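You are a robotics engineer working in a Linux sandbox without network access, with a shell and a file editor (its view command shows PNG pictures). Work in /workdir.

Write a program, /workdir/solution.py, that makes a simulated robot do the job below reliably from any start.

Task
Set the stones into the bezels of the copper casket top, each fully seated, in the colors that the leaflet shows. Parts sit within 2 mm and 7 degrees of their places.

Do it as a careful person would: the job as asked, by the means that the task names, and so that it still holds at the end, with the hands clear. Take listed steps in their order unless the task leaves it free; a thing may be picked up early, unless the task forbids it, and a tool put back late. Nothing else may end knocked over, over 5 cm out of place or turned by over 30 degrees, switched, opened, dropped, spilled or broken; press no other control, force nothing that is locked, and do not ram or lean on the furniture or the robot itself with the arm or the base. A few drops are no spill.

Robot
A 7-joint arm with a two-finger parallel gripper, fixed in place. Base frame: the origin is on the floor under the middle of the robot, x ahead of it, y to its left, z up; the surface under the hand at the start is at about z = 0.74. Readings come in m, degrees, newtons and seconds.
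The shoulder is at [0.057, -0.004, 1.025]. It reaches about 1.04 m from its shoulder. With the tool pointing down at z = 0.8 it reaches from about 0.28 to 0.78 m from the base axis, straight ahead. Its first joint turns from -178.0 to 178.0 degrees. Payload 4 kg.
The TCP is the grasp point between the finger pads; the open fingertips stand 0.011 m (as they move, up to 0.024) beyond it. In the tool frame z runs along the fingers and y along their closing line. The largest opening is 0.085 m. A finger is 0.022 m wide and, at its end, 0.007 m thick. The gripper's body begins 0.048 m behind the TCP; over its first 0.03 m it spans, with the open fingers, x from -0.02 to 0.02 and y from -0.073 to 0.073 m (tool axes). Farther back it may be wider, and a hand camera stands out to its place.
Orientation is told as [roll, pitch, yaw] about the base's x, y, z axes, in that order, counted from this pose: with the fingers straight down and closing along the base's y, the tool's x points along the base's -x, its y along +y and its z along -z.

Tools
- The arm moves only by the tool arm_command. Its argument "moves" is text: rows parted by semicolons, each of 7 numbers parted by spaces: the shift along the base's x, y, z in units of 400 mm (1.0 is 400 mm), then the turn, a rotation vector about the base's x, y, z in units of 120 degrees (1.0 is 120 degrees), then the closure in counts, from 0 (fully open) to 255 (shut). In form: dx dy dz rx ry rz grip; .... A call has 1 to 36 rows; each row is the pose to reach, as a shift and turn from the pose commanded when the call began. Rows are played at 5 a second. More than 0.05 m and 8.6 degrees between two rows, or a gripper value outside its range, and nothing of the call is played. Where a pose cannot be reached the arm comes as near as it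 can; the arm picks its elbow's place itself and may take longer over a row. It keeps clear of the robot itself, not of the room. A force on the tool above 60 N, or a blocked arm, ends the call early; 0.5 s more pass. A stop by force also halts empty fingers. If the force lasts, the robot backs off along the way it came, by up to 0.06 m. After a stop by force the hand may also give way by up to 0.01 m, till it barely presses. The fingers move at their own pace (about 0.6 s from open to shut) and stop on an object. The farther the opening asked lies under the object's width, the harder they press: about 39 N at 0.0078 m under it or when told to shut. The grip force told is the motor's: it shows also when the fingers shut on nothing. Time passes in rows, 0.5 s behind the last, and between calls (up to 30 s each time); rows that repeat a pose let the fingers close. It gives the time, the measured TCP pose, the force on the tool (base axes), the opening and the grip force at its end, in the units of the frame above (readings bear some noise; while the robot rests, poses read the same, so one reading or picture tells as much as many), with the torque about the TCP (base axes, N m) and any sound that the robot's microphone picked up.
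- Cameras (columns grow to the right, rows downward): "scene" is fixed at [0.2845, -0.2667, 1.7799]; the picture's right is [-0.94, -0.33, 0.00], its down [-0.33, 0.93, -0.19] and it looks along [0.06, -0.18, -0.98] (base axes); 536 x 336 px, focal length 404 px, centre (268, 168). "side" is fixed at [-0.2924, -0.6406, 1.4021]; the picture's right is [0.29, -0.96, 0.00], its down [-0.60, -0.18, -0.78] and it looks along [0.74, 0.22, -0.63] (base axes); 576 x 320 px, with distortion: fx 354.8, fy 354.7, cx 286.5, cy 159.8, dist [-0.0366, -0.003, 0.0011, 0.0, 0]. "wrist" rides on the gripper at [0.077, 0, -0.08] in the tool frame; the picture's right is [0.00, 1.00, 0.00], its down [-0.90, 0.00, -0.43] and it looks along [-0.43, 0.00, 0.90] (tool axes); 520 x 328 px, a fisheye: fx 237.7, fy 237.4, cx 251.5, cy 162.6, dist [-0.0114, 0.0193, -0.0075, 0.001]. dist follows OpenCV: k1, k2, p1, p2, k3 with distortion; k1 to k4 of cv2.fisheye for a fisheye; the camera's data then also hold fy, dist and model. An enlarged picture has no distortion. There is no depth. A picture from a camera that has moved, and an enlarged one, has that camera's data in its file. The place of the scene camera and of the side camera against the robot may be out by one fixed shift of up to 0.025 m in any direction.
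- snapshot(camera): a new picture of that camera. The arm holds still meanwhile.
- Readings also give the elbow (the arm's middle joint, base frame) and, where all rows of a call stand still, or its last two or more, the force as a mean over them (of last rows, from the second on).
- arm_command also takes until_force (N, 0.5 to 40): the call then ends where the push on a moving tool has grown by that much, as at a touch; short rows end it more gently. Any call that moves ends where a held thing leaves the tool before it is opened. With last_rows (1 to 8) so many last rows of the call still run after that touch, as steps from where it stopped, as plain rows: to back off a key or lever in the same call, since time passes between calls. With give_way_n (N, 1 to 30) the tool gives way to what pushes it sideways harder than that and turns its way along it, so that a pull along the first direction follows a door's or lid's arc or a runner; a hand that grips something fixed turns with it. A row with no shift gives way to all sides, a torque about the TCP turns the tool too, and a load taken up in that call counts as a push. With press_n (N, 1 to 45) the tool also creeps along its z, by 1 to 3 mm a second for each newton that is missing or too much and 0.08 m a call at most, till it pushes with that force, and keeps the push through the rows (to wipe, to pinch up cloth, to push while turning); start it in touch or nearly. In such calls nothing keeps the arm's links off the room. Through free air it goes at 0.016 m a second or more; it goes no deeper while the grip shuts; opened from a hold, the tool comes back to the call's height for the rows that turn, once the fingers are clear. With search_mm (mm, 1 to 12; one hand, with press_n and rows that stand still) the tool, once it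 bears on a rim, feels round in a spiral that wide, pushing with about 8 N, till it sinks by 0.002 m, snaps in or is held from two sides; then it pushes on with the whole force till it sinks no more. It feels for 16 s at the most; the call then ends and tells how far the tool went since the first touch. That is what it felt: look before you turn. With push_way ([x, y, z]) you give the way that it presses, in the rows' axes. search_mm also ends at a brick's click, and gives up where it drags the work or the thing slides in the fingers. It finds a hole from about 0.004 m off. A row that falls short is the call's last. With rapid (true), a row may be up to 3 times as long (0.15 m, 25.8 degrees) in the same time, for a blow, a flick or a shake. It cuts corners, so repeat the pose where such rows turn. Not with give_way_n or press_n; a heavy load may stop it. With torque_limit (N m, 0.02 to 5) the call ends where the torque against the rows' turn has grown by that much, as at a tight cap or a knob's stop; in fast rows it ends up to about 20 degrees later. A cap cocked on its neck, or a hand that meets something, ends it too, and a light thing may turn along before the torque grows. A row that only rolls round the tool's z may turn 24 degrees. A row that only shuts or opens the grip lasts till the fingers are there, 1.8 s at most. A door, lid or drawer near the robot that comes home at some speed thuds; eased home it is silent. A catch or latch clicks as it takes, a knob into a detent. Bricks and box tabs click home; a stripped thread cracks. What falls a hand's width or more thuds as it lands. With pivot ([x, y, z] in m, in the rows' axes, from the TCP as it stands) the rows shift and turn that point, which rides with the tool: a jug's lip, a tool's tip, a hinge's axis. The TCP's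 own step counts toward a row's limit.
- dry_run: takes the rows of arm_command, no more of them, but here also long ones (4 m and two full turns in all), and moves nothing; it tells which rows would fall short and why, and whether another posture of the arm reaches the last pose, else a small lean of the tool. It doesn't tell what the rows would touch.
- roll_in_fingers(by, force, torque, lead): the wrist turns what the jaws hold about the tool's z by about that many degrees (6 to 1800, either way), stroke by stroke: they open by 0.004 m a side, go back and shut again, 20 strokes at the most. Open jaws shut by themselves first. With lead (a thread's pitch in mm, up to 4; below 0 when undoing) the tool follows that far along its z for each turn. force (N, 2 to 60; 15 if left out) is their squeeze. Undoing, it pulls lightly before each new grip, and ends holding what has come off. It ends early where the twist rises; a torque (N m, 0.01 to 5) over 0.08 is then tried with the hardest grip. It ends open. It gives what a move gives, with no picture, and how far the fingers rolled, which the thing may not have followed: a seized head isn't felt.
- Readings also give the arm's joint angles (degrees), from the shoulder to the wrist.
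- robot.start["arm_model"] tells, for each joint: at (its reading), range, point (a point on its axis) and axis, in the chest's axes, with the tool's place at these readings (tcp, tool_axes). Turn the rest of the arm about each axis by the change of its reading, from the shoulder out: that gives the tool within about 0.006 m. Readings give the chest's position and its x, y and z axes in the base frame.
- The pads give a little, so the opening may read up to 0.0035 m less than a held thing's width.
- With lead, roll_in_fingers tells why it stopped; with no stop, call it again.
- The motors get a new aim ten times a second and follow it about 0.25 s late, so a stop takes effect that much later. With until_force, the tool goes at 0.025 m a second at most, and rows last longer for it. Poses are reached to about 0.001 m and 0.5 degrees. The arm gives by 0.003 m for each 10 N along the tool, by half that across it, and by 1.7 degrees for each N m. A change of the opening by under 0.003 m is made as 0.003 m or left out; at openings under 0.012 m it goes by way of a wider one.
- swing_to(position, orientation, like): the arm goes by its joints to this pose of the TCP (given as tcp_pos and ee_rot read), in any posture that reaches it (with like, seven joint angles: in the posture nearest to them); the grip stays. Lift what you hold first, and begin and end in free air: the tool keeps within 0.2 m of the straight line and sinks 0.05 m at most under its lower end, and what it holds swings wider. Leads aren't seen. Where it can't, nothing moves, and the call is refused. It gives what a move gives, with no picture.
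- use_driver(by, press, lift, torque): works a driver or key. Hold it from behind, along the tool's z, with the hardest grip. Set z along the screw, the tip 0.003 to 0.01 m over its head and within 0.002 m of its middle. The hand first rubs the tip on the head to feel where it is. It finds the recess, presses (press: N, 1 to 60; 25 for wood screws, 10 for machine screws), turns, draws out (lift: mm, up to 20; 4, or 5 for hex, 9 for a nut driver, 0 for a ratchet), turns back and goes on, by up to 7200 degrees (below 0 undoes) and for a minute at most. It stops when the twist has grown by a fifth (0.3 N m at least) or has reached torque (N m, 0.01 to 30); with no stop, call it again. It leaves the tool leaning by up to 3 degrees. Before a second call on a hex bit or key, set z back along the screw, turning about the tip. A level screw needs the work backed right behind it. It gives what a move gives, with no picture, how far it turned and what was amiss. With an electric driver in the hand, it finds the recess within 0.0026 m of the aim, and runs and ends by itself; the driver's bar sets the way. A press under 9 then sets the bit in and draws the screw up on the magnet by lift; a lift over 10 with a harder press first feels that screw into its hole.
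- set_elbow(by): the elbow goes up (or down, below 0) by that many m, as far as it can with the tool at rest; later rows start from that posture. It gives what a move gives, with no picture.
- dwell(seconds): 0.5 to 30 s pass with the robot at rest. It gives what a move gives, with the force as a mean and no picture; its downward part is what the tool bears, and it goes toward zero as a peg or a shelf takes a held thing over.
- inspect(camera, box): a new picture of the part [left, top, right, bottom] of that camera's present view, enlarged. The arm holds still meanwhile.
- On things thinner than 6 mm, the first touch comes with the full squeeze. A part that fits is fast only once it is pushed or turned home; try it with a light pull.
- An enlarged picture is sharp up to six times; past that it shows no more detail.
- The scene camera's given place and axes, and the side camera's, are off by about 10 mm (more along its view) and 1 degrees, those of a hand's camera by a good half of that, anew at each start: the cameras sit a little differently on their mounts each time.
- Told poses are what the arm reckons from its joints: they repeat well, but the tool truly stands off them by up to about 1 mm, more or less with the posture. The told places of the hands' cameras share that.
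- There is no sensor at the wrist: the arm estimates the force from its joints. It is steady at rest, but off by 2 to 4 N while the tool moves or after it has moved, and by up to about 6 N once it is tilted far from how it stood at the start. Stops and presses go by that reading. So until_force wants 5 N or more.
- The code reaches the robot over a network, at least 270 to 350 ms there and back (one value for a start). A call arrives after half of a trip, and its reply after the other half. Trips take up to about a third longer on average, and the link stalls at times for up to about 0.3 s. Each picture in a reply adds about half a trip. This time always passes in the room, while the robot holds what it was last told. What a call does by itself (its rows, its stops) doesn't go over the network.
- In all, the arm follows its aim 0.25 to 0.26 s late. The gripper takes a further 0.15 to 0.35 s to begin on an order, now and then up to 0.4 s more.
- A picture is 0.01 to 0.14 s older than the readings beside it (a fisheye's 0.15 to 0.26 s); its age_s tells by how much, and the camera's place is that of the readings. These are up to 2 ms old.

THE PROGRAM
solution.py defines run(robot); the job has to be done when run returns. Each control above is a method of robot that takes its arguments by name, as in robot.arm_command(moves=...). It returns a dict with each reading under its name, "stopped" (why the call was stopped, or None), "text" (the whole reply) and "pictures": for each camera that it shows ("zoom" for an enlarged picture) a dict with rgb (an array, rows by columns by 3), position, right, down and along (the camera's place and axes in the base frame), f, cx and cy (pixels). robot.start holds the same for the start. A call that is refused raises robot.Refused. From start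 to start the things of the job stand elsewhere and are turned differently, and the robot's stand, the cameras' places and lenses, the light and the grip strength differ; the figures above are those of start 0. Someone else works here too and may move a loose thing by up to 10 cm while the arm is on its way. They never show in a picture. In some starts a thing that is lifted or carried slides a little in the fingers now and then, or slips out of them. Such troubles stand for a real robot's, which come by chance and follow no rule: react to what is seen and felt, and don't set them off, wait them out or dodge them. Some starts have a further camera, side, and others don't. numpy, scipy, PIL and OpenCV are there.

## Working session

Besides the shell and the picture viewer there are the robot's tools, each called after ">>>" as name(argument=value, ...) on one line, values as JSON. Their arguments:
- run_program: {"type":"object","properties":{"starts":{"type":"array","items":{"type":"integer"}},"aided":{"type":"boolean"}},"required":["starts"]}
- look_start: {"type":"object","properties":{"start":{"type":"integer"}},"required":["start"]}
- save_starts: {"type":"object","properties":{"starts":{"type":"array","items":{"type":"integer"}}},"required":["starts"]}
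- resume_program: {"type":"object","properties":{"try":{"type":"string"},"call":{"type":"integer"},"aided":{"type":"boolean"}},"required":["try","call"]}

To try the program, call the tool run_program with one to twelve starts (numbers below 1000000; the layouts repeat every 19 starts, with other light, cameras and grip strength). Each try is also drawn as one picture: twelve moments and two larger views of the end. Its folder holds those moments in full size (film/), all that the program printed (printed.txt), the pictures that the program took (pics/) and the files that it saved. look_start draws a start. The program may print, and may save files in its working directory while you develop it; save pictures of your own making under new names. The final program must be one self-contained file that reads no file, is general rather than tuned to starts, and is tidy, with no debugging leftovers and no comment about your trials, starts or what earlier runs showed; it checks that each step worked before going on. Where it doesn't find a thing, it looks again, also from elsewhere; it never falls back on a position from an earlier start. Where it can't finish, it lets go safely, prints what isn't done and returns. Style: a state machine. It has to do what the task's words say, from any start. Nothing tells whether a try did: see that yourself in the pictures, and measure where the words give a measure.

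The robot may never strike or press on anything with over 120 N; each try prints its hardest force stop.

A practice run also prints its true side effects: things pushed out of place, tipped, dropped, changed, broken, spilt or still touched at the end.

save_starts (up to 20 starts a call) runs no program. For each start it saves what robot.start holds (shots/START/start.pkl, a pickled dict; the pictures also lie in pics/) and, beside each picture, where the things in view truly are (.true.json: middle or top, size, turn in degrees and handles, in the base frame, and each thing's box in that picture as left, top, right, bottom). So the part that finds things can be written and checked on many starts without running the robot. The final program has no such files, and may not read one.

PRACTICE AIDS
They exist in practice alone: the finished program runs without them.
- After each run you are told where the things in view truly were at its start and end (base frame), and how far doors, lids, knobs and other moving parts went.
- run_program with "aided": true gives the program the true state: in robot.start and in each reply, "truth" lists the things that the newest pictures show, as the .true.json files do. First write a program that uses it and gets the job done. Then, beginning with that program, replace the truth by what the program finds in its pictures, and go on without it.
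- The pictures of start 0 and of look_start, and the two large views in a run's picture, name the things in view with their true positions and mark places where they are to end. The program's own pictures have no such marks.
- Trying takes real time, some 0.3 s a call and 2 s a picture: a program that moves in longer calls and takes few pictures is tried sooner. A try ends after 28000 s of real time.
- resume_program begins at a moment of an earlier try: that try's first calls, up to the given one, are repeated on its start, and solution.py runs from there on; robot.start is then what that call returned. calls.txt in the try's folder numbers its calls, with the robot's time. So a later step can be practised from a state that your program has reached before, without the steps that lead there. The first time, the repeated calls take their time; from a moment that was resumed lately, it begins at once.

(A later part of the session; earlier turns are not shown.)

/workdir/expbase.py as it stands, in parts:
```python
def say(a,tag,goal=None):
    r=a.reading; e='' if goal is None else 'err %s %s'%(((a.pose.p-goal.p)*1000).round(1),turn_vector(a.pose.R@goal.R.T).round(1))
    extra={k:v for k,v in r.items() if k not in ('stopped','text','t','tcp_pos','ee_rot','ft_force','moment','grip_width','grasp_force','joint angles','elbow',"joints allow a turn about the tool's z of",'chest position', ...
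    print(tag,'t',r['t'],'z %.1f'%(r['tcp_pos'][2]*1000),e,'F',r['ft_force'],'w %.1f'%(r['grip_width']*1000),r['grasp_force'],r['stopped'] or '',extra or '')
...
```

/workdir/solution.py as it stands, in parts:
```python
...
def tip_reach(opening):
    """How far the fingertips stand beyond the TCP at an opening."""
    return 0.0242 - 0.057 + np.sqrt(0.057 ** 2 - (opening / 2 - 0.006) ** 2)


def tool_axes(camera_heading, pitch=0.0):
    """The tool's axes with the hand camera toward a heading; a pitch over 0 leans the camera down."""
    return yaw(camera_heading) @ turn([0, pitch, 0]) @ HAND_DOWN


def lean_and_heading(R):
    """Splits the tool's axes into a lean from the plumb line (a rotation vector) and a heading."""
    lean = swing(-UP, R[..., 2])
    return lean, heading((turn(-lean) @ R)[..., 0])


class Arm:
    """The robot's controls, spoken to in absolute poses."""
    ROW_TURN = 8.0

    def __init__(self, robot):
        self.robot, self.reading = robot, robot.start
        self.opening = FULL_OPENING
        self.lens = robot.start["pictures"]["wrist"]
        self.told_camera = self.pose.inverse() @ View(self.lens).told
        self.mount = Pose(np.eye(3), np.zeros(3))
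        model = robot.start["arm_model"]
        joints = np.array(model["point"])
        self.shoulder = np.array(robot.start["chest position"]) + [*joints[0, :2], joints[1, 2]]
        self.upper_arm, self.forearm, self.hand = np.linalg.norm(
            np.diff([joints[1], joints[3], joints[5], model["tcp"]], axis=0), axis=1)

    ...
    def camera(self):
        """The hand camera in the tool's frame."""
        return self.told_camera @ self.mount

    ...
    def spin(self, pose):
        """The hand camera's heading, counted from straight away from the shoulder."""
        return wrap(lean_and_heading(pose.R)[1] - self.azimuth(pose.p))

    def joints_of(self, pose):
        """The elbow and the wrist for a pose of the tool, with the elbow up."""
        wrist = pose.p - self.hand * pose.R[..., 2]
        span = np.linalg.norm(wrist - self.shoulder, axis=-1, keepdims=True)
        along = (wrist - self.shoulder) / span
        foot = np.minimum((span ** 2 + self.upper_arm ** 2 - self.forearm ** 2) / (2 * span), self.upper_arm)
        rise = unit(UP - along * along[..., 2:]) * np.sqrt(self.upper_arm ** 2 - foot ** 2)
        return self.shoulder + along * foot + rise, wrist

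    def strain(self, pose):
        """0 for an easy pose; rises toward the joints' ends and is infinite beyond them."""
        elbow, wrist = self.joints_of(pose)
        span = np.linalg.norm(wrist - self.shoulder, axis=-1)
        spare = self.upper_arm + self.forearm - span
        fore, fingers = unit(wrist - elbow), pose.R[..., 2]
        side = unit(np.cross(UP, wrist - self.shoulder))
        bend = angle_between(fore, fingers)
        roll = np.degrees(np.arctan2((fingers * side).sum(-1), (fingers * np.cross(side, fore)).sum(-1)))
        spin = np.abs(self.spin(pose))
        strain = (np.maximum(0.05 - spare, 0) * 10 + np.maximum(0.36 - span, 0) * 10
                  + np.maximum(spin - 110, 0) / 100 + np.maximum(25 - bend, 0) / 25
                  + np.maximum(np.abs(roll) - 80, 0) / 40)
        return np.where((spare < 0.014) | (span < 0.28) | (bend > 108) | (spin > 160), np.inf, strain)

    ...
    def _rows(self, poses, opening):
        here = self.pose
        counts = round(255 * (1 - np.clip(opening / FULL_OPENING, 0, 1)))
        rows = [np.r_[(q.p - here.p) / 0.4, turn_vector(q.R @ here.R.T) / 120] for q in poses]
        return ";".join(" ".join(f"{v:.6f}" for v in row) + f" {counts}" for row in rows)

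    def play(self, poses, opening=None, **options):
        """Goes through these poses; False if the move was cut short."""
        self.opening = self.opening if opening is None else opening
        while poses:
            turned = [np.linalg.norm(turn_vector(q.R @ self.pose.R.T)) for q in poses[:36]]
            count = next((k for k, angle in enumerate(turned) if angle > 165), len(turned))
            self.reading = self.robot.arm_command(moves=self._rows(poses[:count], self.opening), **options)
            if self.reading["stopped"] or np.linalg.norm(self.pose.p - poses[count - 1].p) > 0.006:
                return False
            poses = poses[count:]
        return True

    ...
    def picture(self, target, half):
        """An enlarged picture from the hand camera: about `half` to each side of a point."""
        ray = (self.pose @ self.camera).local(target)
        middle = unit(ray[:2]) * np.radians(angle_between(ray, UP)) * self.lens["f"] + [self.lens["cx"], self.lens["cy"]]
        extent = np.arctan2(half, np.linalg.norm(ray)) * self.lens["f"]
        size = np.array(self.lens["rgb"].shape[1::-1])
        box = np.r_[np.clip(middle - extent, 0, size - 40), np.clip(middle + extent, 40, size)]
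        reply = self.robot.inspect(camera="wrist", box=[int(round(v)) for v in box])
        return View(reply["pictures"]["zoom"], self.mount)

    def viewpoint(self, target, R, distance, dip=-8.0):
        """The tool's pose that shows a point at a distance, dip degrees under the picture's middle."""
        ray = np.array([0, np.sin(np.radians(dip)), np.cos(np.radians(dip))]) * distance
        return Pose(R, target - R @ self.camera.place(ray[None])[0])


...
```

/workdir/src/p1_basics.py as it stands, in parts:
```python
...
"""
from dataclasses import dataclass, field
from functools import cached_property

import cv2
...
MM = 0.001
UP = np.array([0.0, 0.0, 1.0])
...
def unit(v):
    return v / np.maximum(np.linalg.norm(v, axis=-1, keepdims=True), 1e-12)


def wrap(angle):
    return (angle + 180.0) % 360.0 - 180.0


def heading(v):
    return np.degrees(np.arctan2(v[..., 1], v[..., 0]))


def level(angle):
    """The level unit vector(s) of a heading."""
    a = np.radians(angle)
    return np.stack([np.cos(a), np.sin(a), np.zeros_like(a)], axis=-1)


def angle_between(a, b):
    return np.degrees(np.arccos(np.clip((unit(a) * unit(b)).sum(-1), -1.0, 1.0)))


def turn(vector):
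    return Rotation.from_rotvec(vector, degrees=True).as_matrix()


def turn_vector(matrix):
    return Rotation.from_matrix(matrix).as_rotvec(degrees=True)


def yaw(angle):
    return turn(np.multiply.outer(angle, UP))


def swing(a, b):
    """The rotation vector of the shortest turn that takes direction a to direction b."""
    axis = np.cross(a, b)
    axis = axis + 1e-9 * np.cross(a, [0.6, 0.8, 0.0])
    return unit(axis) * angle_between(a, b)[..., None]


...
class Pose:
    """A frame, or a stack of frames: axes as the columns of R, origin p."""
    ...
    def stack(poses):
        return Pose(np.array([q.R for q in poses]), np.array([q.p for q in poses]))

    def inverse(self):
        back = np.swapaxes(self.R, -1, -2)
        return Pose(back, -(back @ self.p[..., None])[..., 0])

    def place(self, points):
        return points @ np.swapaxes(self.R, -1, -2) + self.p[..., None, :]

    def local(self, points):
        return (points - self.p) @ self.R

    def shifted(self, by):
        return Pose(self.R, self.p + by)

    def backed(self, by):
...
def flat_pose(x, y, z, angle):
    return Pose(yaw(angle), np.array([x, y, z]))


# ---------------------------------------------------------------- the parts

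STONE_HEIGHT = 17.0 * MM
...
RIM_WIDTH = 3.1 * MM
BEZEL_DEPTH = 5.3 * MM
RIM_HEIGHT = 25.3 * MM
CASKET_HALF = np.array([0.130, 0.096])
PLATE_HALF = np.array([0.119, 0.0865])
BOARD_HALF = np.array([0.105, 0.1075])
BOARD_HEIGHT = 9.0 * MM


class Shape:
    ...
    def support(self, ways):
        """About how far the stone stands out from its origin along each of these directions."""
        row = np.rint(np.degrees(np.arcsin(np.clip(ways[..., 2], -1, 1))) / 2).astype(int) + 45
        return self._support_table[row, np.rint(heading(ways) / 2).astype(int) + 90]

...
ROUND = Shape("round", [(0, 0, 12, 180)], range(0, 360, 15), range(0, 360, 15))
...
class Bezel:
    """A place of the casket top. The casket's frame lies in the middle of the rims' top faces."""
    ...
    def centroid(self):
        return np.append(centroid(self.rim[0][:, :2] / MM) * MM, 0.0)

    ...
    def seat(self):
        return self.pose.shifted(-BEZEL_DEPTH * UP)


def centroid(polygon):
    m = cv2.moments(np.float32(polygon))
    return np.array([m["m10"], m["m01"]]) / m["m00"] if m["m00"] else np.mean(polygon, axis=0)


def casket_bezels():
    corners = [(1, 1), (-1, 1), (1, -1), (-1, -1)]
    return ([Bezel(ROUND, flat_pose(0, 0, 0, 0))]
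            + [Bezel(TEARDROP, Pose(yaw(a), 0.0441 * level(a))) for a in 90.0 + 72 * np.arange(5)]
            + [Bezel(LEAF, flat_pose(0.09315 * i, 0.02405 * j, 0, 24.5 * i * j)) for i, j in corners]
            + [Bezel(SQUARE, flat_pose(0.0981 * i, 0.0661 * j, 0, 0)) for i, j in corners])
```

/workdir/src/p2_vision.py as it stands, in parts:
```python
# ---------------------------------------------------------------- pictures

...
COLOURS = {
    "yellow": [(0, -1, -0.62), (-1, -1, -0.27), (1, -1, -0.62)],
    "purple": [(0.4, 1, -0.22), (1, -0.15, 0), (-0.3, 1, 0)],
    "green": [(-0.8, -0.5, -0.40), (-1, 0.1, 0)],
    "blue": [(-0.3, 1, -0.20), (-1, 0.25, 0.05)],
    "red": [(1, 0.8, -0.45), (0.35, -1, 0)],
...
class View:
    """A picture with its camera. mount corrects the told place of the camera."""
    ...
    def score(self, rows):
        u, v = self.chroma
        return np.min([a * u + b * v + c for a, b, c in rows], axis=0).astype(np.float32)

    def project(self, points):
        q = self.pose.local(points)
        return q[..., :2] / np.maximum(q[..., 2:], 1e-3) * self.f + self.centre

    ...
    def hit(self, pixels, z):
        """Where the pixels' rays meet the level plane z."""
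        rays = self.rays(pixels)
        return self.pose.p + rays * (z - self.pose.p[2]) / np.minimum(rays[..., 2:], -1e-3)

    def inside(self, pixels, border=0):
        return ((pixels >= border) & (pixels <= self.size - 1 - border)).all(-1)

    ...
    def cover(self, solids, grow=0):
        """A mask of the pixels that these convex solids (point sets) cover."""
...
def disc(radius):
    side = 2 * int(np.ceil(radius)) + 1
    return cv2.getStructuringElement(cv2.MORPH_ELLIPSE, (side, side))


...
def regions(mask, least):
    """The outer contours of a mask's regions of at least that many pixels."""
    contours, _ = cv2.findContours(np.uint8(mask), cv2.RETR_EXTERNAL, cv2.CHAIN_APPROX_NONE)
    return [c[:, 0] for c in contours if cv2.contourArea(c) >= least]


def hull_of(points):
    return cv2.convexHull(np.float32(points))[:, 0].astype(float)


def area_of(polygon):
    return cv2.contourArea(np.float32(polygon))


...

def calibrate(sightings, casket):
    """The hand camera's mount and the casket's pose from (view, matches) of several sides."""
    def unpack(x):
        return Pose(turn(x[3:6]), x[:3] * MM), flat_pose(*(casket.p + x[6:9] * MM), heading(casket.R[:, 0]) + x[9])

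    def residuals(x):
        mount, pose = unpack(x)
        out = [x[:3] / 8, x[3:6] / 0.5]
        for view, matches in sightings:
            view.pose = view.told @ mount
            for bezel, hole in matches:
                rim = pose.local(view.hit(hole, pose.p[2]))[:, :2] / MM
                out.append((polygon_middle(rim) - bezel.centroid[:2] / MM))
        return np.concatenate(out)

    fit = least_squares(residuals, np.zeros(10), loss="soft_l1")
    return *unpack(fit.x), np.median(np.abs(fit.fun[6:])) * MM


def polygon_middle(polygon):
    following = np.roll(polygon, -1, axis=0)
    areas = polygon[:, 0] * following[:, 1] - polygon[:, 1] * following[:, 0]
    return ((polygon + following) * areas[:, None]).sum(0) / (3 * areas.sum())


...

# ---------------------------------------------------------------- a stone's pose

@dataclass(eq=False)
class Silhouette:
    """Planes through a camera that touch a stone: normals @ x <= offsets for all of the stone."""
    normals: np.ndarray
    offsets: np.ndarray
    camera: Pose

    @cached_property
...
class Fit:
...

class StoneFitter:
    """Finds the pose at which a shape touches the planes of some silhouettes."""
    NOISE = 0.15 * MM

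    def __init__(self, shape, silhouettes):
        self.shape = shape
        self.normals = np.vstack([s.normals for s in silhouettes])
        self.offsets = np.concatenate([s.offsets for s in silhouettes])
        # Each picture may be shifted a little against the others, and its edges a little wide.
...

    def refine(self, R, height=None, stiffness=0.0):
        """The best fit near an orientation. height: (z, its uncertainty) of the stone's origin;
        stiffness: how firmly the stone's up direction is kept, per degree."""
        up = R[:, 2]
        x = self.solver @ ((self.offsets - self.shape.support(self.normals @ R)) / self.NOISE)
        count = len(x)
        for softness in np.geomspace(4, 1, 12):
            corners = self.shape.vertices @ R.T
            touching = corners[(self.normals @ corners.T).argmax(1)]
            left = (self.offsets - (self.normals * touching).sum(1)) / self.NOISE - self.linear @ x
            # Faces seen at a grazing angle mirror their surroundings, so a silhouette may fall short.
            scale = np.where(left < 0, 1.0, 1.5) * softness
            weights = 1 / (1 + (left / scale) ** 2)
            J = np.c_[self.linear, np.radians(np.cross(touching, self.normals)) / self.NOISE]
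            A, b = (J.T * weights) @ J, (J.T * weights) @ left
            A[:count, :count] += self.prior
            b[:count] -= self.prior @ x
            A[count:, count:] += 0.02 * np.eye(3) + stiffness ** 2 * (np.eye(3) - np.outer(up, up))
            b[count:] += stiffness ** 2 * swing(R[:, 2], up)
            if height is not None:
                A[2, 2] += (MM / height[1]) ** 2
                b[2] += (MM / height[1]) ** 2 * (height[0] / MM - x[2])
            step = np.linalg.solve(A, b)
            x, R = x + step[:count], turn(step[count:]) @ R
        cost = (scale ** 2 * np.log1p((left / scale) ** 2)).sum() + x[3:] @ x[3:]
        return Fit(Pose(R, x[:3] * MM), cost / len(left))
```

View /workdir/v/a.png

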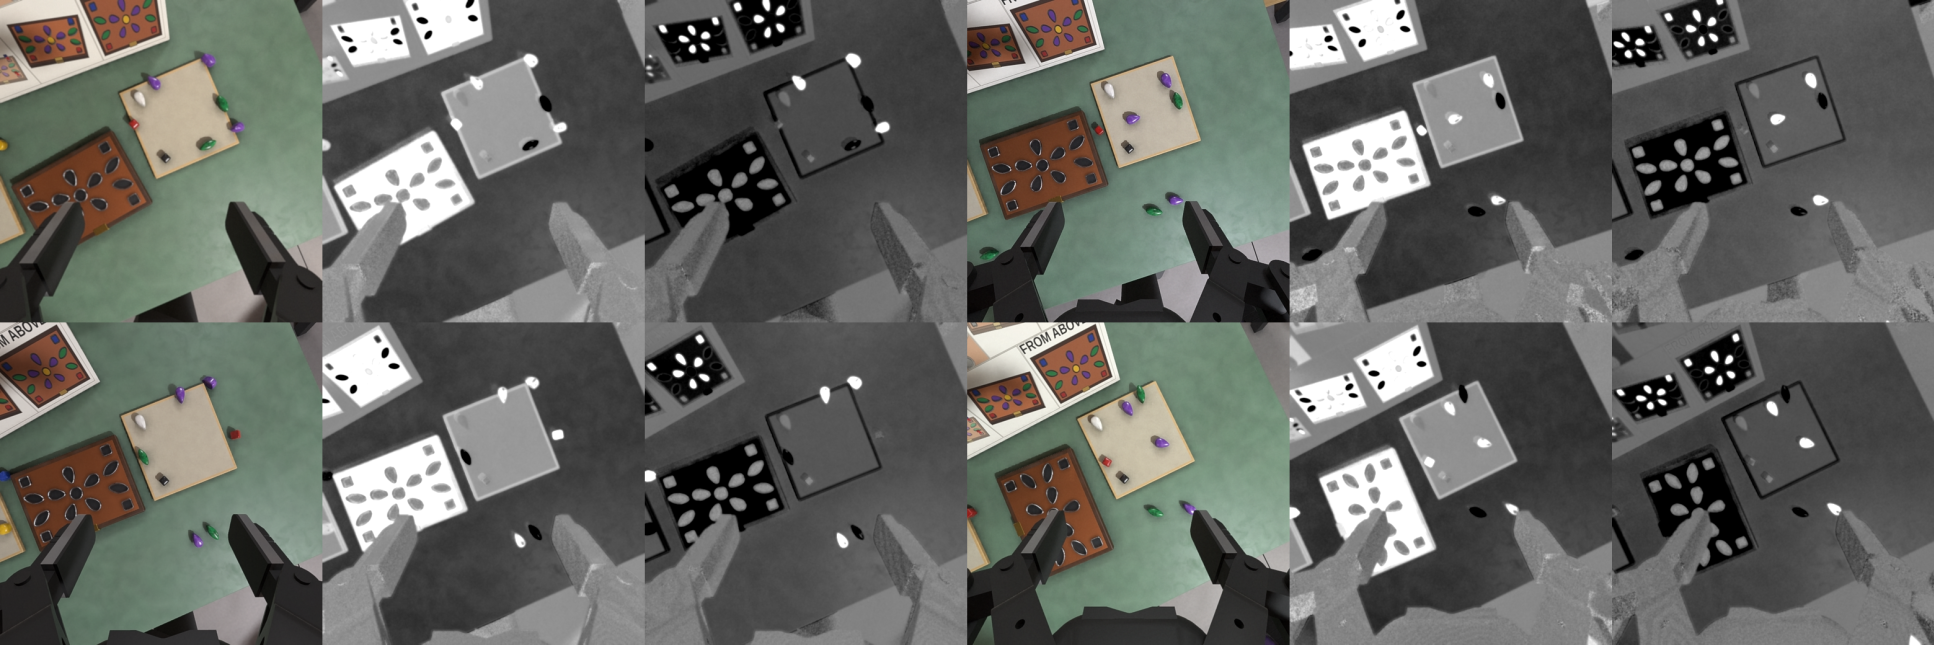

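```bash
cd /workdir && grep -rh -i "dry\|fall short" runs/*/printed.txt | cut -c1-420 | awk 'NR<=2 || NR%9==0' | head -8
python3 - <<'E'
import re
s=open('/workdir/src/p1_basics.py').read()
s=s.replace('''from dataclasses import dataclass, field
from functools import cached_property
''','''from dataclasses import dataclass, replace
from functools import cached_property, lru_cache
from itertools import combinations, product
''')
s=s.replace('''def turn(vector):''','''def angle_about(a, b, axis):
    """The signed angle from a to b, both at right angles to the axis."""
    return np.degrees(np.arctan2((np.cross(a, b) * axis).sum(-1), (a * b).sum(-1)))


def turn(vector):''')
s=s.replace('''    def shifted(self, by):
        return Pose(self.R, self.p + by)
''','''    def point(self, point):
        return self.R @ point + self.p

    def shifted(self, by):
        return Pose(self.R, self.p + by)

    def raised(self, by):
        return self.shifted(np.multiply.outer(by, UP))
''')
s=s.replace('''# ---------------------------------------------------------------- the parts
''','''def rectangle(half_x, half_y):
    return np.array([[half_x, half_y, 0], [-half_x, half_y, 0], [-half_x, -half_y, 0], [half_x, -half_y, 0]])


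def prism(outline, low, high):
    return np.vstack([outline * [1, 1, 0] + UP * z for z in (low, high)])


ORIGIN = flat_pose(0.0, 0.0, 0.0, 0.0)


# ---------------------------------------------------------------- the parts
''')
s=s.replace('''BEZEL_DEPTH = 5.3 * MM
RIM_HEIGHT = 25.3 * MM
CASKET_HALF = np.array([0.130, 0.096])
PLATE_HALF = np.array([0.119, 0.0865])
BOARD_HALF = np.array([0.105, 0.1075])
BOARD_HEIGHT = 9.0 * MM
''','''BEZEL_DEPTH = 4.7 * MM
RIM_HEIGHT = 25.8 * MM
CASKET_OUTLINE = rectangle(0.130, 0.096)
CLASP_OUTLINE = rectangle(0.02, 0.01) - [0, 0.094, 0]
BOARD_SIDE = 0.2125
BOARD_HEIGHT = 9.0 * MM
LEAFLET_HEIGHT = 0.30
LEAFLET_LEAN = 18.0
''')
s=s.replace("return self.pose.shifted(-BEZEL_DEPTH * UP)","return self.pose.raised(-BEZEL_DEPTH)")
s=s.replace("Bezel(ROUND, flat_pose(0, 0, 0, 0))","Bezel(ROUND, ORIGIN)")
open('/workdir/src/p1_basics.py','w').write(s)

s=open('/workdir/src/p2_vision.py').read()
s=s.replace('''def calibrate(sightings, casket):
    """The hand camera's mount and the casket's pose from (view, matches) of several sides."""''','''def calibrate(sightings, casket, height_doubt):
    """The hand camera's mount, the casket's pose and the misfit, from (view, matches) of several sides."""''')
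s=s.replace("out = [x[:3] / 8, x[3:6] / 0.5]","out = [x[:3] / 8, x[3:6] / 0.5, x[8:9] * MM / height_doubt]").replace("fit.fun[6:]","fit.fun[7:]")
s=s.replace("out.append((polygon_middle(rim) - bezel.centroid[:2] / MM))","out.append(polygon_middle(rim) - bezel.centroid[:2] / MM)")
s=s.replace('''# ---------------------------------------------------------------- a stone's pose
''','''# ---------------------------------------------------------------- the leaflet

def read_panel(view, plate, bezels):
    """The bezels' colours if this copper region is a drawing of the finished top, else None."""
    within = cv2.fillConvexPoly(np.zeros(view.rgb.shape[:2], np.uint8), np.int32(plate), 1) > 0
    spots = [(colour, centroid(contour)) for colour, rows in COLOURS.items()
             for contour in regions(within & (view.score(rows) > 0), area_of(plate) / 500)]
    if not len(bezels) <= len(spots) <= len(bezels) + 2:
        return None
    seen = np.float32([middle for _, middle in spots])
    model = np.float32([b.centroid[:2] for b in bezels])

    def corners(points):
        return np.float32(max(combinations(hull_of(points), 4), key=area_of))

    # A picture's rows run downward, so its corners come in the opposite order.
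    for steps in range(4):
        unwarp = cv2.getPerspectiveTransform(np.roll(corners(seen)[::-1], steps, axis=0), corners(model))
        miss = np.linalg.norm(model[:, None] - cv2.perspectiveTransform(seen[None], unwarp)[0], axis=-1)
        if miss.min(1).max() < 0.009:
            return [spots[k][0] for k in miss.argmin(1)]
    return None


def leaflet_foot(view, panel, table, casket):
    """The two ends of the edge that the sheet around a panel stands on, left first; or None."""
    u, v = view.chroma
    paper = cv2.morphologyEx(np.uint8((u > -0.04) & (u < 0.16) & (np.abs(v + 0.05) < 0.14)), cv2.MORPH_OPEN, disc(1))
    paper = cv2.morphologyEx(paper, cv2.MORPH_CLOSE, disc(1))
    for contour in regions(paper, 2000):
        if cv2.pointPolygonTest(contour, tuple(view.project(panel)), False) < 0:
            continue
        pixels = cv2.approxPolyDP(cv2.convexHull(contour), 3, True)[:, 0].astype(float)
        for ends in zip(pixels, np.roll(pixels, 1, axis=0)):
            left, right = view.hit(np.array(ends), table)
            facing = angle_between(np.cross(UP, right - left), (left + right) / 2 - casket * [1, 1, 0] - UP * table)
            if facing < 45 and 0.25 < np.linalg.norm(right - left) < 0.6 and view.inside(np.array(ends), 3).all():
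                return np.array([left, right])
    return None


# ---------------------------------------------------------------- a stone's pose
''')
a=s.index("    def refine(self, R, height=None")
s=s[:a]+'''    def refine(self, R, belief=None):
        """The best fit near an orientation, drawn toward a belief if there is one."""
        x = self.solver @ ((self.offsets - self.shape.support(self.normals @ R)) / self.NOISE)
        count = len(x)
        pulled = np.r_[0:3, count:count + 3]
        for softness in np.geomspace(4, 1, 12):
            corners = self.shape.vertices @ R.T
            touching = corners[(self.normals @ corners.T).argmax(1)]
            left = (self.offsets - (self.normals * touching).sum(1)) / self.NOISE - self.linear @ x
            # Faces seen at a grazing angle mirror their surroundings, so a silhouette may fall short.
            scale = np.where(left < 0, 1.0, 1.5) * softness
            weights = 1 / (1 + (left / scale) ** 2)
            J = np.c_[self.linear, np.radians(np.cross(touching, self.normals)) / self.NOISE]
            A, b = (J.T * weights) @ J, (J.T * weights) @ left
            A[:count, :count] += self.prior
            b[:count] -= self.prior @ x
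            A[count:, count:] += 0.02 * np.eye(3)
            if belief is not None:
                A[np.ix_(pulled, pulled)] += belief.firmness
                b[pulled] += belief.firmness @ np.r_[belief.pose.p / MM - x[:3], turn_vector(belief.pose.R @ R.T)]
            step = np.linalg.solve(A, b)
            x, R = x + step[:count], turn(step[count:]) @ R
        cost = (scale ** 2 * np.log1p((left / scale) ** 2)).sum() + x[3:] @ x[3:]
        return Fit(Pose(R, x[:3] * MM), cost / len(left))

    def adjust(self, pose, shift_doubt, turn_doubt, axes=ORIGIN.R):
        """The best fit near a pose that is known to so many mm along and degrees about these axes."""
        weights = np.kron(np.eye(2), axes) / np.r_[shift_doubt, turn_doubt]
        return self.refine(pose.R, Belief(pose, weights @ weights.T))

'''
s=s.replace('''class StoneFitter:''','''@dataclass(eq=False)
class Belief:
    pose: Pose
    firmness: np.ndarray


class StoneFitter:''')
open('/workdir/src/p2_vision.py','w').write(s)
E
cat > src/p3_arm.py <<'E'

# ---------------------------------------------------------------- the hand

FULL_OPENING = 0.085
PAD_HALF = 0.011
PLAY = 0.008    # how much wider than a stone the fingers open around it
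HAND_DOWN = np.diag([1.0, -1.0, -1.0])


def tip_reach(opening):
    """How far the fingertips stand beyond the TCP at an opening."""
    return 0.0242 - 0.057 + np.sqrt(0.057 ** 2 - (opening / 2 - 0.006) ** 2)


def tool_axes(camera_heading, pitch=0.0):
    """The tool's axes with the hand camera toward a heading; a pitch over 0 leans the camera down."""
    return yaw(camera_heading) @ turn(np.multiply.outer(pitch, [0.0, 1.0, 0.0])) @ HAND_DOWN


def lean_and_heading(R):
    """Splits the tool's axes into a lean from the plumb line (a rotation vector) and a heading."""
    lean = swing(-UP, R[..., 2])
    return lean, heading((turn(-lean) @ R)[..., 0])


def finger_boxes(shut, opened):
    """What the fingers fill between two openings: x, y and z ranges and a point spacing, in mm."""
    inner, outer, tip = shut / 2 / MM, opened / 2 / MM, tip_reach(shut) / MM
    left = [((-11, 11), (inner, outer + 7), (tip - 38, tip), 4),
            ((-9, 9), (outer + 7, outer + 14), (tip - 38, tip - 6), 5),
            ((-20, 20), (inner, outer + 26), (tip - 65, tip - 35), 11)]
    return left + [(x, (-y[1], -y[0]), z, spacing) for x, y, z, spacing in left]


BODY_BOXES = [((-22, 22), (-73, 73), (-100, -42), 15),     # linkage
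              ((-40, 40), (-45, 45), (-150, -80), 16),     # palm
              ((-47, 47), (-50, 50), (-360, -150), 22),    # wrist
              ((-72, -40), (-22, 22), (-175, -118), 16),   # cable box
              ((40, 90), (-50, 50), (-195, -135), 18)]     # camera mount
CAMERA_BOX = ((-21, 21), (-21, 21), (-36, 6), 11)


def box_points(x, y, z, spacing):
    axes = [np.linspace(*span, int(np.ceil((span[1] - span[0]) / spacing)) + 1) for span in (x, y, z)]
    grid = np.array(list(product(*axes)))
    return grid[((grid == grid[0]) | (grid == grid[-1])).any(1)] * MM


@lru_cache(maxsize=None)
def hand_points(shut, opened):
    return np.vstack([box_points(*box) for box in finger_boxes(shut, opened) + BODY_BOXES])


# ---------------------------------------------------------------- the arm

class Blocked(Exception):
    """A move through free air was cut short."""


class Slipped(Exception):
    """The stone has left the fingers."""


class Arm:
    """The robot's controls, spoken to in absolute poses."""
    ROW_STEP, ROW_TURN, MOST_ROWS = 0.04, 7.0, 36

    def __init__(self, robot):
        self.robot, self.reading = robot, robot.start
        self.opening, self.holding, self.mount = FULL_OPENING, False, ORIGIN
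        self.lens = robot.start["pictures"]["wrist"]
        self.told_camera = self.pose.inverse() @ View(self.lens).told
        model = robot.start["arm_model"]
        joints = np.array(model["point"])
        self.shoulder = np.array(robot.start["chest position"]) + [*joints[0, :2], joints[1, 2]]
        self.upper_arm, self.forearm, self.hand = np.linalg.norm(
            np.diff([joints[1], joints[3], joints[5], model["tcp"]], axis=0), axis=1)

    @property
    def pose(self):
        axes = Rotation.from_euler("xyz", self.reading["ee_rot"], degrees=True).as_matrix()
        return Pose(axes @ np.diag([-1.0, 1.0, -1.0]), np.array(self.reading["tcp_pos"], float))

    @property
    def camera(self):
        """The hand camera in the tool's frame."""
        return self.told_camera @ self.mount

    @property
    def width(self):
        return self.reading["grip_width"]

    def bulk(self, shut, opened):
        """Points on the hand and the wrist, in the tool's frame."""
        return np.vstack([hand_points(round(shut, 3), round(opened, 3)), self.camera.place(box_points(*CAMERA_BOX))])

    def solids(self):
        """The parts of the hand that its camera sees, where they are now."""
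        boxes = finger_boxes(self.width, self.width) + BODY_BOXES[:2]
        return [self.pose.place(box_points(x, y, z, 25)) for x, y, z, _ in boxes]

    # --- what can be reached

    def azimuth(self, point):
        return heading(point - self.shoulder)

    def radius(self, point):
        return np.linalg.norm((point - self.shoulder)[..., :2], axis=-1)

    def around(self, azimuth, radius, z):
        return (self.shoulder * [1, 1, 0] + np.asarray(radius)[..., None] * level(azimuth)
                + np.multiply.outer(z, UP))

    def spin(self, pose):
        """The hand camera's heading, counted from straight away from the shoulder."""
        return wrap(lean_and_heading(pose.R)[1] - self.azimuth(pose.p))

    def joints_of(self, pose):
        """The elbow and the wrist for a pose of the tool, with the elbow up."""
        wrist = pose.p - self.hand * pose.R[..., 2]
        span = np.linalg.norm(wrist - self.shoulder, axis=-1, keepdims=True)
        along = (wrist - self.shoulder) / span
        foot = np.minimum((span ** 2 + self.upper_arm ** 2 - self.forearm ** 2) / (2 * span), self.upper_arm)
        rise = unit(UP - along * along[..., 2:]) * np.sqrt(self.upper_arm ** 2 - foot ** 2)
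        return self.shoulder + along * foot + rise, wrist

    def strain(self, pose):
        """0 for an easy pose; rises toward the joints' ends and is infinite beyond them."""
        elbow, wrist = self.joints_of(pose)
        span = np.linalg.norm(wrist - self.shoulder, axis=-1)
        spare = self.upper_arm + self.forearm - span
        fore, fingers = unit(wrist - elbow), pose.R[..., 2]
        bend, hinge = angle_between(fore, fingers), unit(np.cross(fore, fingers))
        roll = np.abs(angle_about(unit(np.cross(UP, wrist - self.shoulder)), hinge, fore))
        twist = np.abs(angle_about(hinge, -pose.R[..., 1], fingers))
        twist = np.maximum(np.where(roll > 135, 180 - twist, twist), np.abs(self.spin(pose)))
        strain = (np.maximum(0.05 - spare, 0) * 20 + np.maximum(0.34 - span, 0) * 15
                  + np.maximum(twist - 110, 0) / 70 + np.maximum(bend - 95, 0) / 30
                  + np.maximum(45 - np.abs(roll - 125), 0) / 60
                  + np.maximum(25 - bend, 0) / 25 * np.sin(np.radians(roll)))
        beyond = (spare < 0.014) | (span < 0.27) | (self.radius(wrist) < 0.2) | (bend > 111) | (twist > 163)
        return np.where(beyond, np.inf, strain)

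    def arc(self, start, goal):
        """Poses from start to goal, swinging round the shoulder and keeping the last joint in range."""
        ends = Pose.stack([start, goal])
        azimuth, radius, spin = self.azimuth(ends.p), self.radius(ends.p), self.spin(ends)
        if abs(spin[0]) > 150 and np.linalg.norm(turn_vector(start.R @ self.pose.R.T)) < 3:
            last_joint = self.reading["joint angles"][6]
            spin[0] = last_joint + wrap(spin[0] - last_joint)
        lean = (yaw(-azimuth) @ lean_and_heading(ends.R)[0][..., None])[..., 0]
        first, last = np.c_[azimuth, radius, ends.p[:, 2], spin, lean]

        def poses(count):
            rows = np.linspace(first, last, count + 1)
            return Pose(yaw(rows[:, 0]) @ turn(rows[:, 4:]) @ tool_axes(rows[:, 3]), self.around(*rows[:, :3].T))

        fine = poses(20)
        steps = np.linalg.norm(np.diff(fine.p, axis=0), axis=1) / self.ROW_STEP
        turns = np.linalg.norm(turn_vector(fine.R[1:] @ np.swapaxes(fine.R[:-1], 1, 2)), axis=1) / self.ROW_TURN
        return list(poses(int(20 * max(steps.max(), turns.max())) + 1))[1:]

    def line(self, start, goal, step):
        """Poses along a short straight line."""
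        by = turn_vector(goal.R @ start.R.T)
        count = int(max(np.linalg.norm(goal.p - start.p) / step, np.linalg.norm(by) / self.ROW_TURN)) + 1
        return [Pose(turn(by * k) @ start.R, start.p + (goal.p - start.p) * k) for k in np.arange(1, count + 1) / count]

    def _rows(self, poses):
        here, turned, rows = self.pose, np.zeros(3), []
        counts = round(255 * (1 - np.clip(self.opening / FULL_OPENING, 0, 1)))
        for pose in poses:
            short = turn_vector(pose.R @ here.R.T)
            turned = min(short, short - 360 * unit(short), key=lambda v: np.linalg.norm(v - turned))
            rows.append(" ".join(f"{v:.6f}" for v in np.r_[(pose.p - here.p) / 0.4, turned / 120]) + f" {counts}")
        return ";".join(rows)

    def can_follow(self, poses):
        """Asks the robot whether it could go through these poses from where it is."""
        every = -(-len(poses) // self.MOST_ROWS)
        try:
            return "would fall short" not in self.robot.dry_run(moves=self._rows(poses[::-every][::-1]))
        except self.robot.Refused:
            return False

    # --- moving

    def _command(self, poses, **options):
        self.reading = self.robot.arm_command(moves=self._rows(poses), **options)
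        if self.holding and ("left the tool" in (self.reading["stopped"] or "") or self.width < 0.01):
            self.holding = False
            raise Slipped

    def play(self, poses, **options):
        """Goes through these poses; False if the move was cut short."""
        for first in range(0, len(poses), self.MOST_ROWS):
            part = poses[first:first + self.MOST_ROWS]
            self._command(part, **options)
            if self.reading["stopped"] or np.linalg.norm(self.pose.p - part[-1].p) > 0.006:
                return False
        return True

    def move(self, goal, step=0.012):
        if not self.play(self.line(self.pose, goal, step)):
            raise Blocked

    def feel(self, goal, step, force=7.0):
        """Moves toward a pose until something is touched; True if something was."""
        return not self.play(self.line(self.pose, goal, step), until_force=force)

    def grip(self, opening):
        self.opening, self.holding = opening, False
        self._command([self.pose] * 2)

    def lift_elbow(self):
        """Brings the elbow back up if it has wandered to one side."""
        if np.linalg.norm(self.joints_of(self.pose)[0] - self.reading["elbow"]) > 0.07:
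            try:
                self.reading = self.robot.set_elbow(by=0.2)
            except self.robot.Refused:
                pass

    # --- looking

    def picture(self, target, half):
        """An enlarged picture from the hand camera: about `half` to each side of a point."""
        ray = (self.pose @ self.camera).local(target)
        lens_centre = [self.lens["cx"], self.lens["cy"]]
        middle = unit(ray[:2]) * np.radians(angle_between(ray, UP)) * self.lens["f"] + lens_centre
        extent = np.arctan2(half, np.linalg.norm(ray)) * self.lens["f"]
        size = np.array(self.lens["rgb"].shape[1::-1])
        box = np.r_[np.clip(middle - extent, 0, size - 40), np.clip(middle + extent, 40, size)]
        reply = self.robot.inspect(camera="wrist", box=[int(round(v)) for v in box])
        view = View(reply["pictures"]["zoom"], self.mount)
        view.hand = view.cover(self.solids(), 2)
        return view

    def viewpoint(self, target, R, distance, dip=0.0):
        """The tool's pose that shows a point at a distance, dip degrees under the picture's middle."""
        ray = np.roll(level(90.0 - np.asarray(dip, float)), 1, axis=-1)[..., [0, 2, 1]] * distance
        return Pose(R, target - (R @ (ray @ self.camera.R.T + self.camera.p)[..., None])[..., 0])

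E
python3 - <<'E'
import numpy as np
d=np.radians(90-10.); print(np.roll([np.cos(d),np.sin(d),0],1)[[0,2,1]])
E
```

```text
{'stopped': None, 'text': 'would fall short: row 2 (row 2: joint 4 at its end (1 is at the shoulder); short by 0.048 m and 0.0 degrees; no clear posture reaches the last pose from here)', 'would fall short': 'row 2 (row 2: joint 4 at its end (1 is at the shoulder); short by 0.048 m and 0.0 degrees; no clear posture reaches the last pose from here)', 'truth': [{'name': 'copper casket top', 'centre': [0.314, -0.496, 0.
[0.         0.98480775 0.17364818]
```

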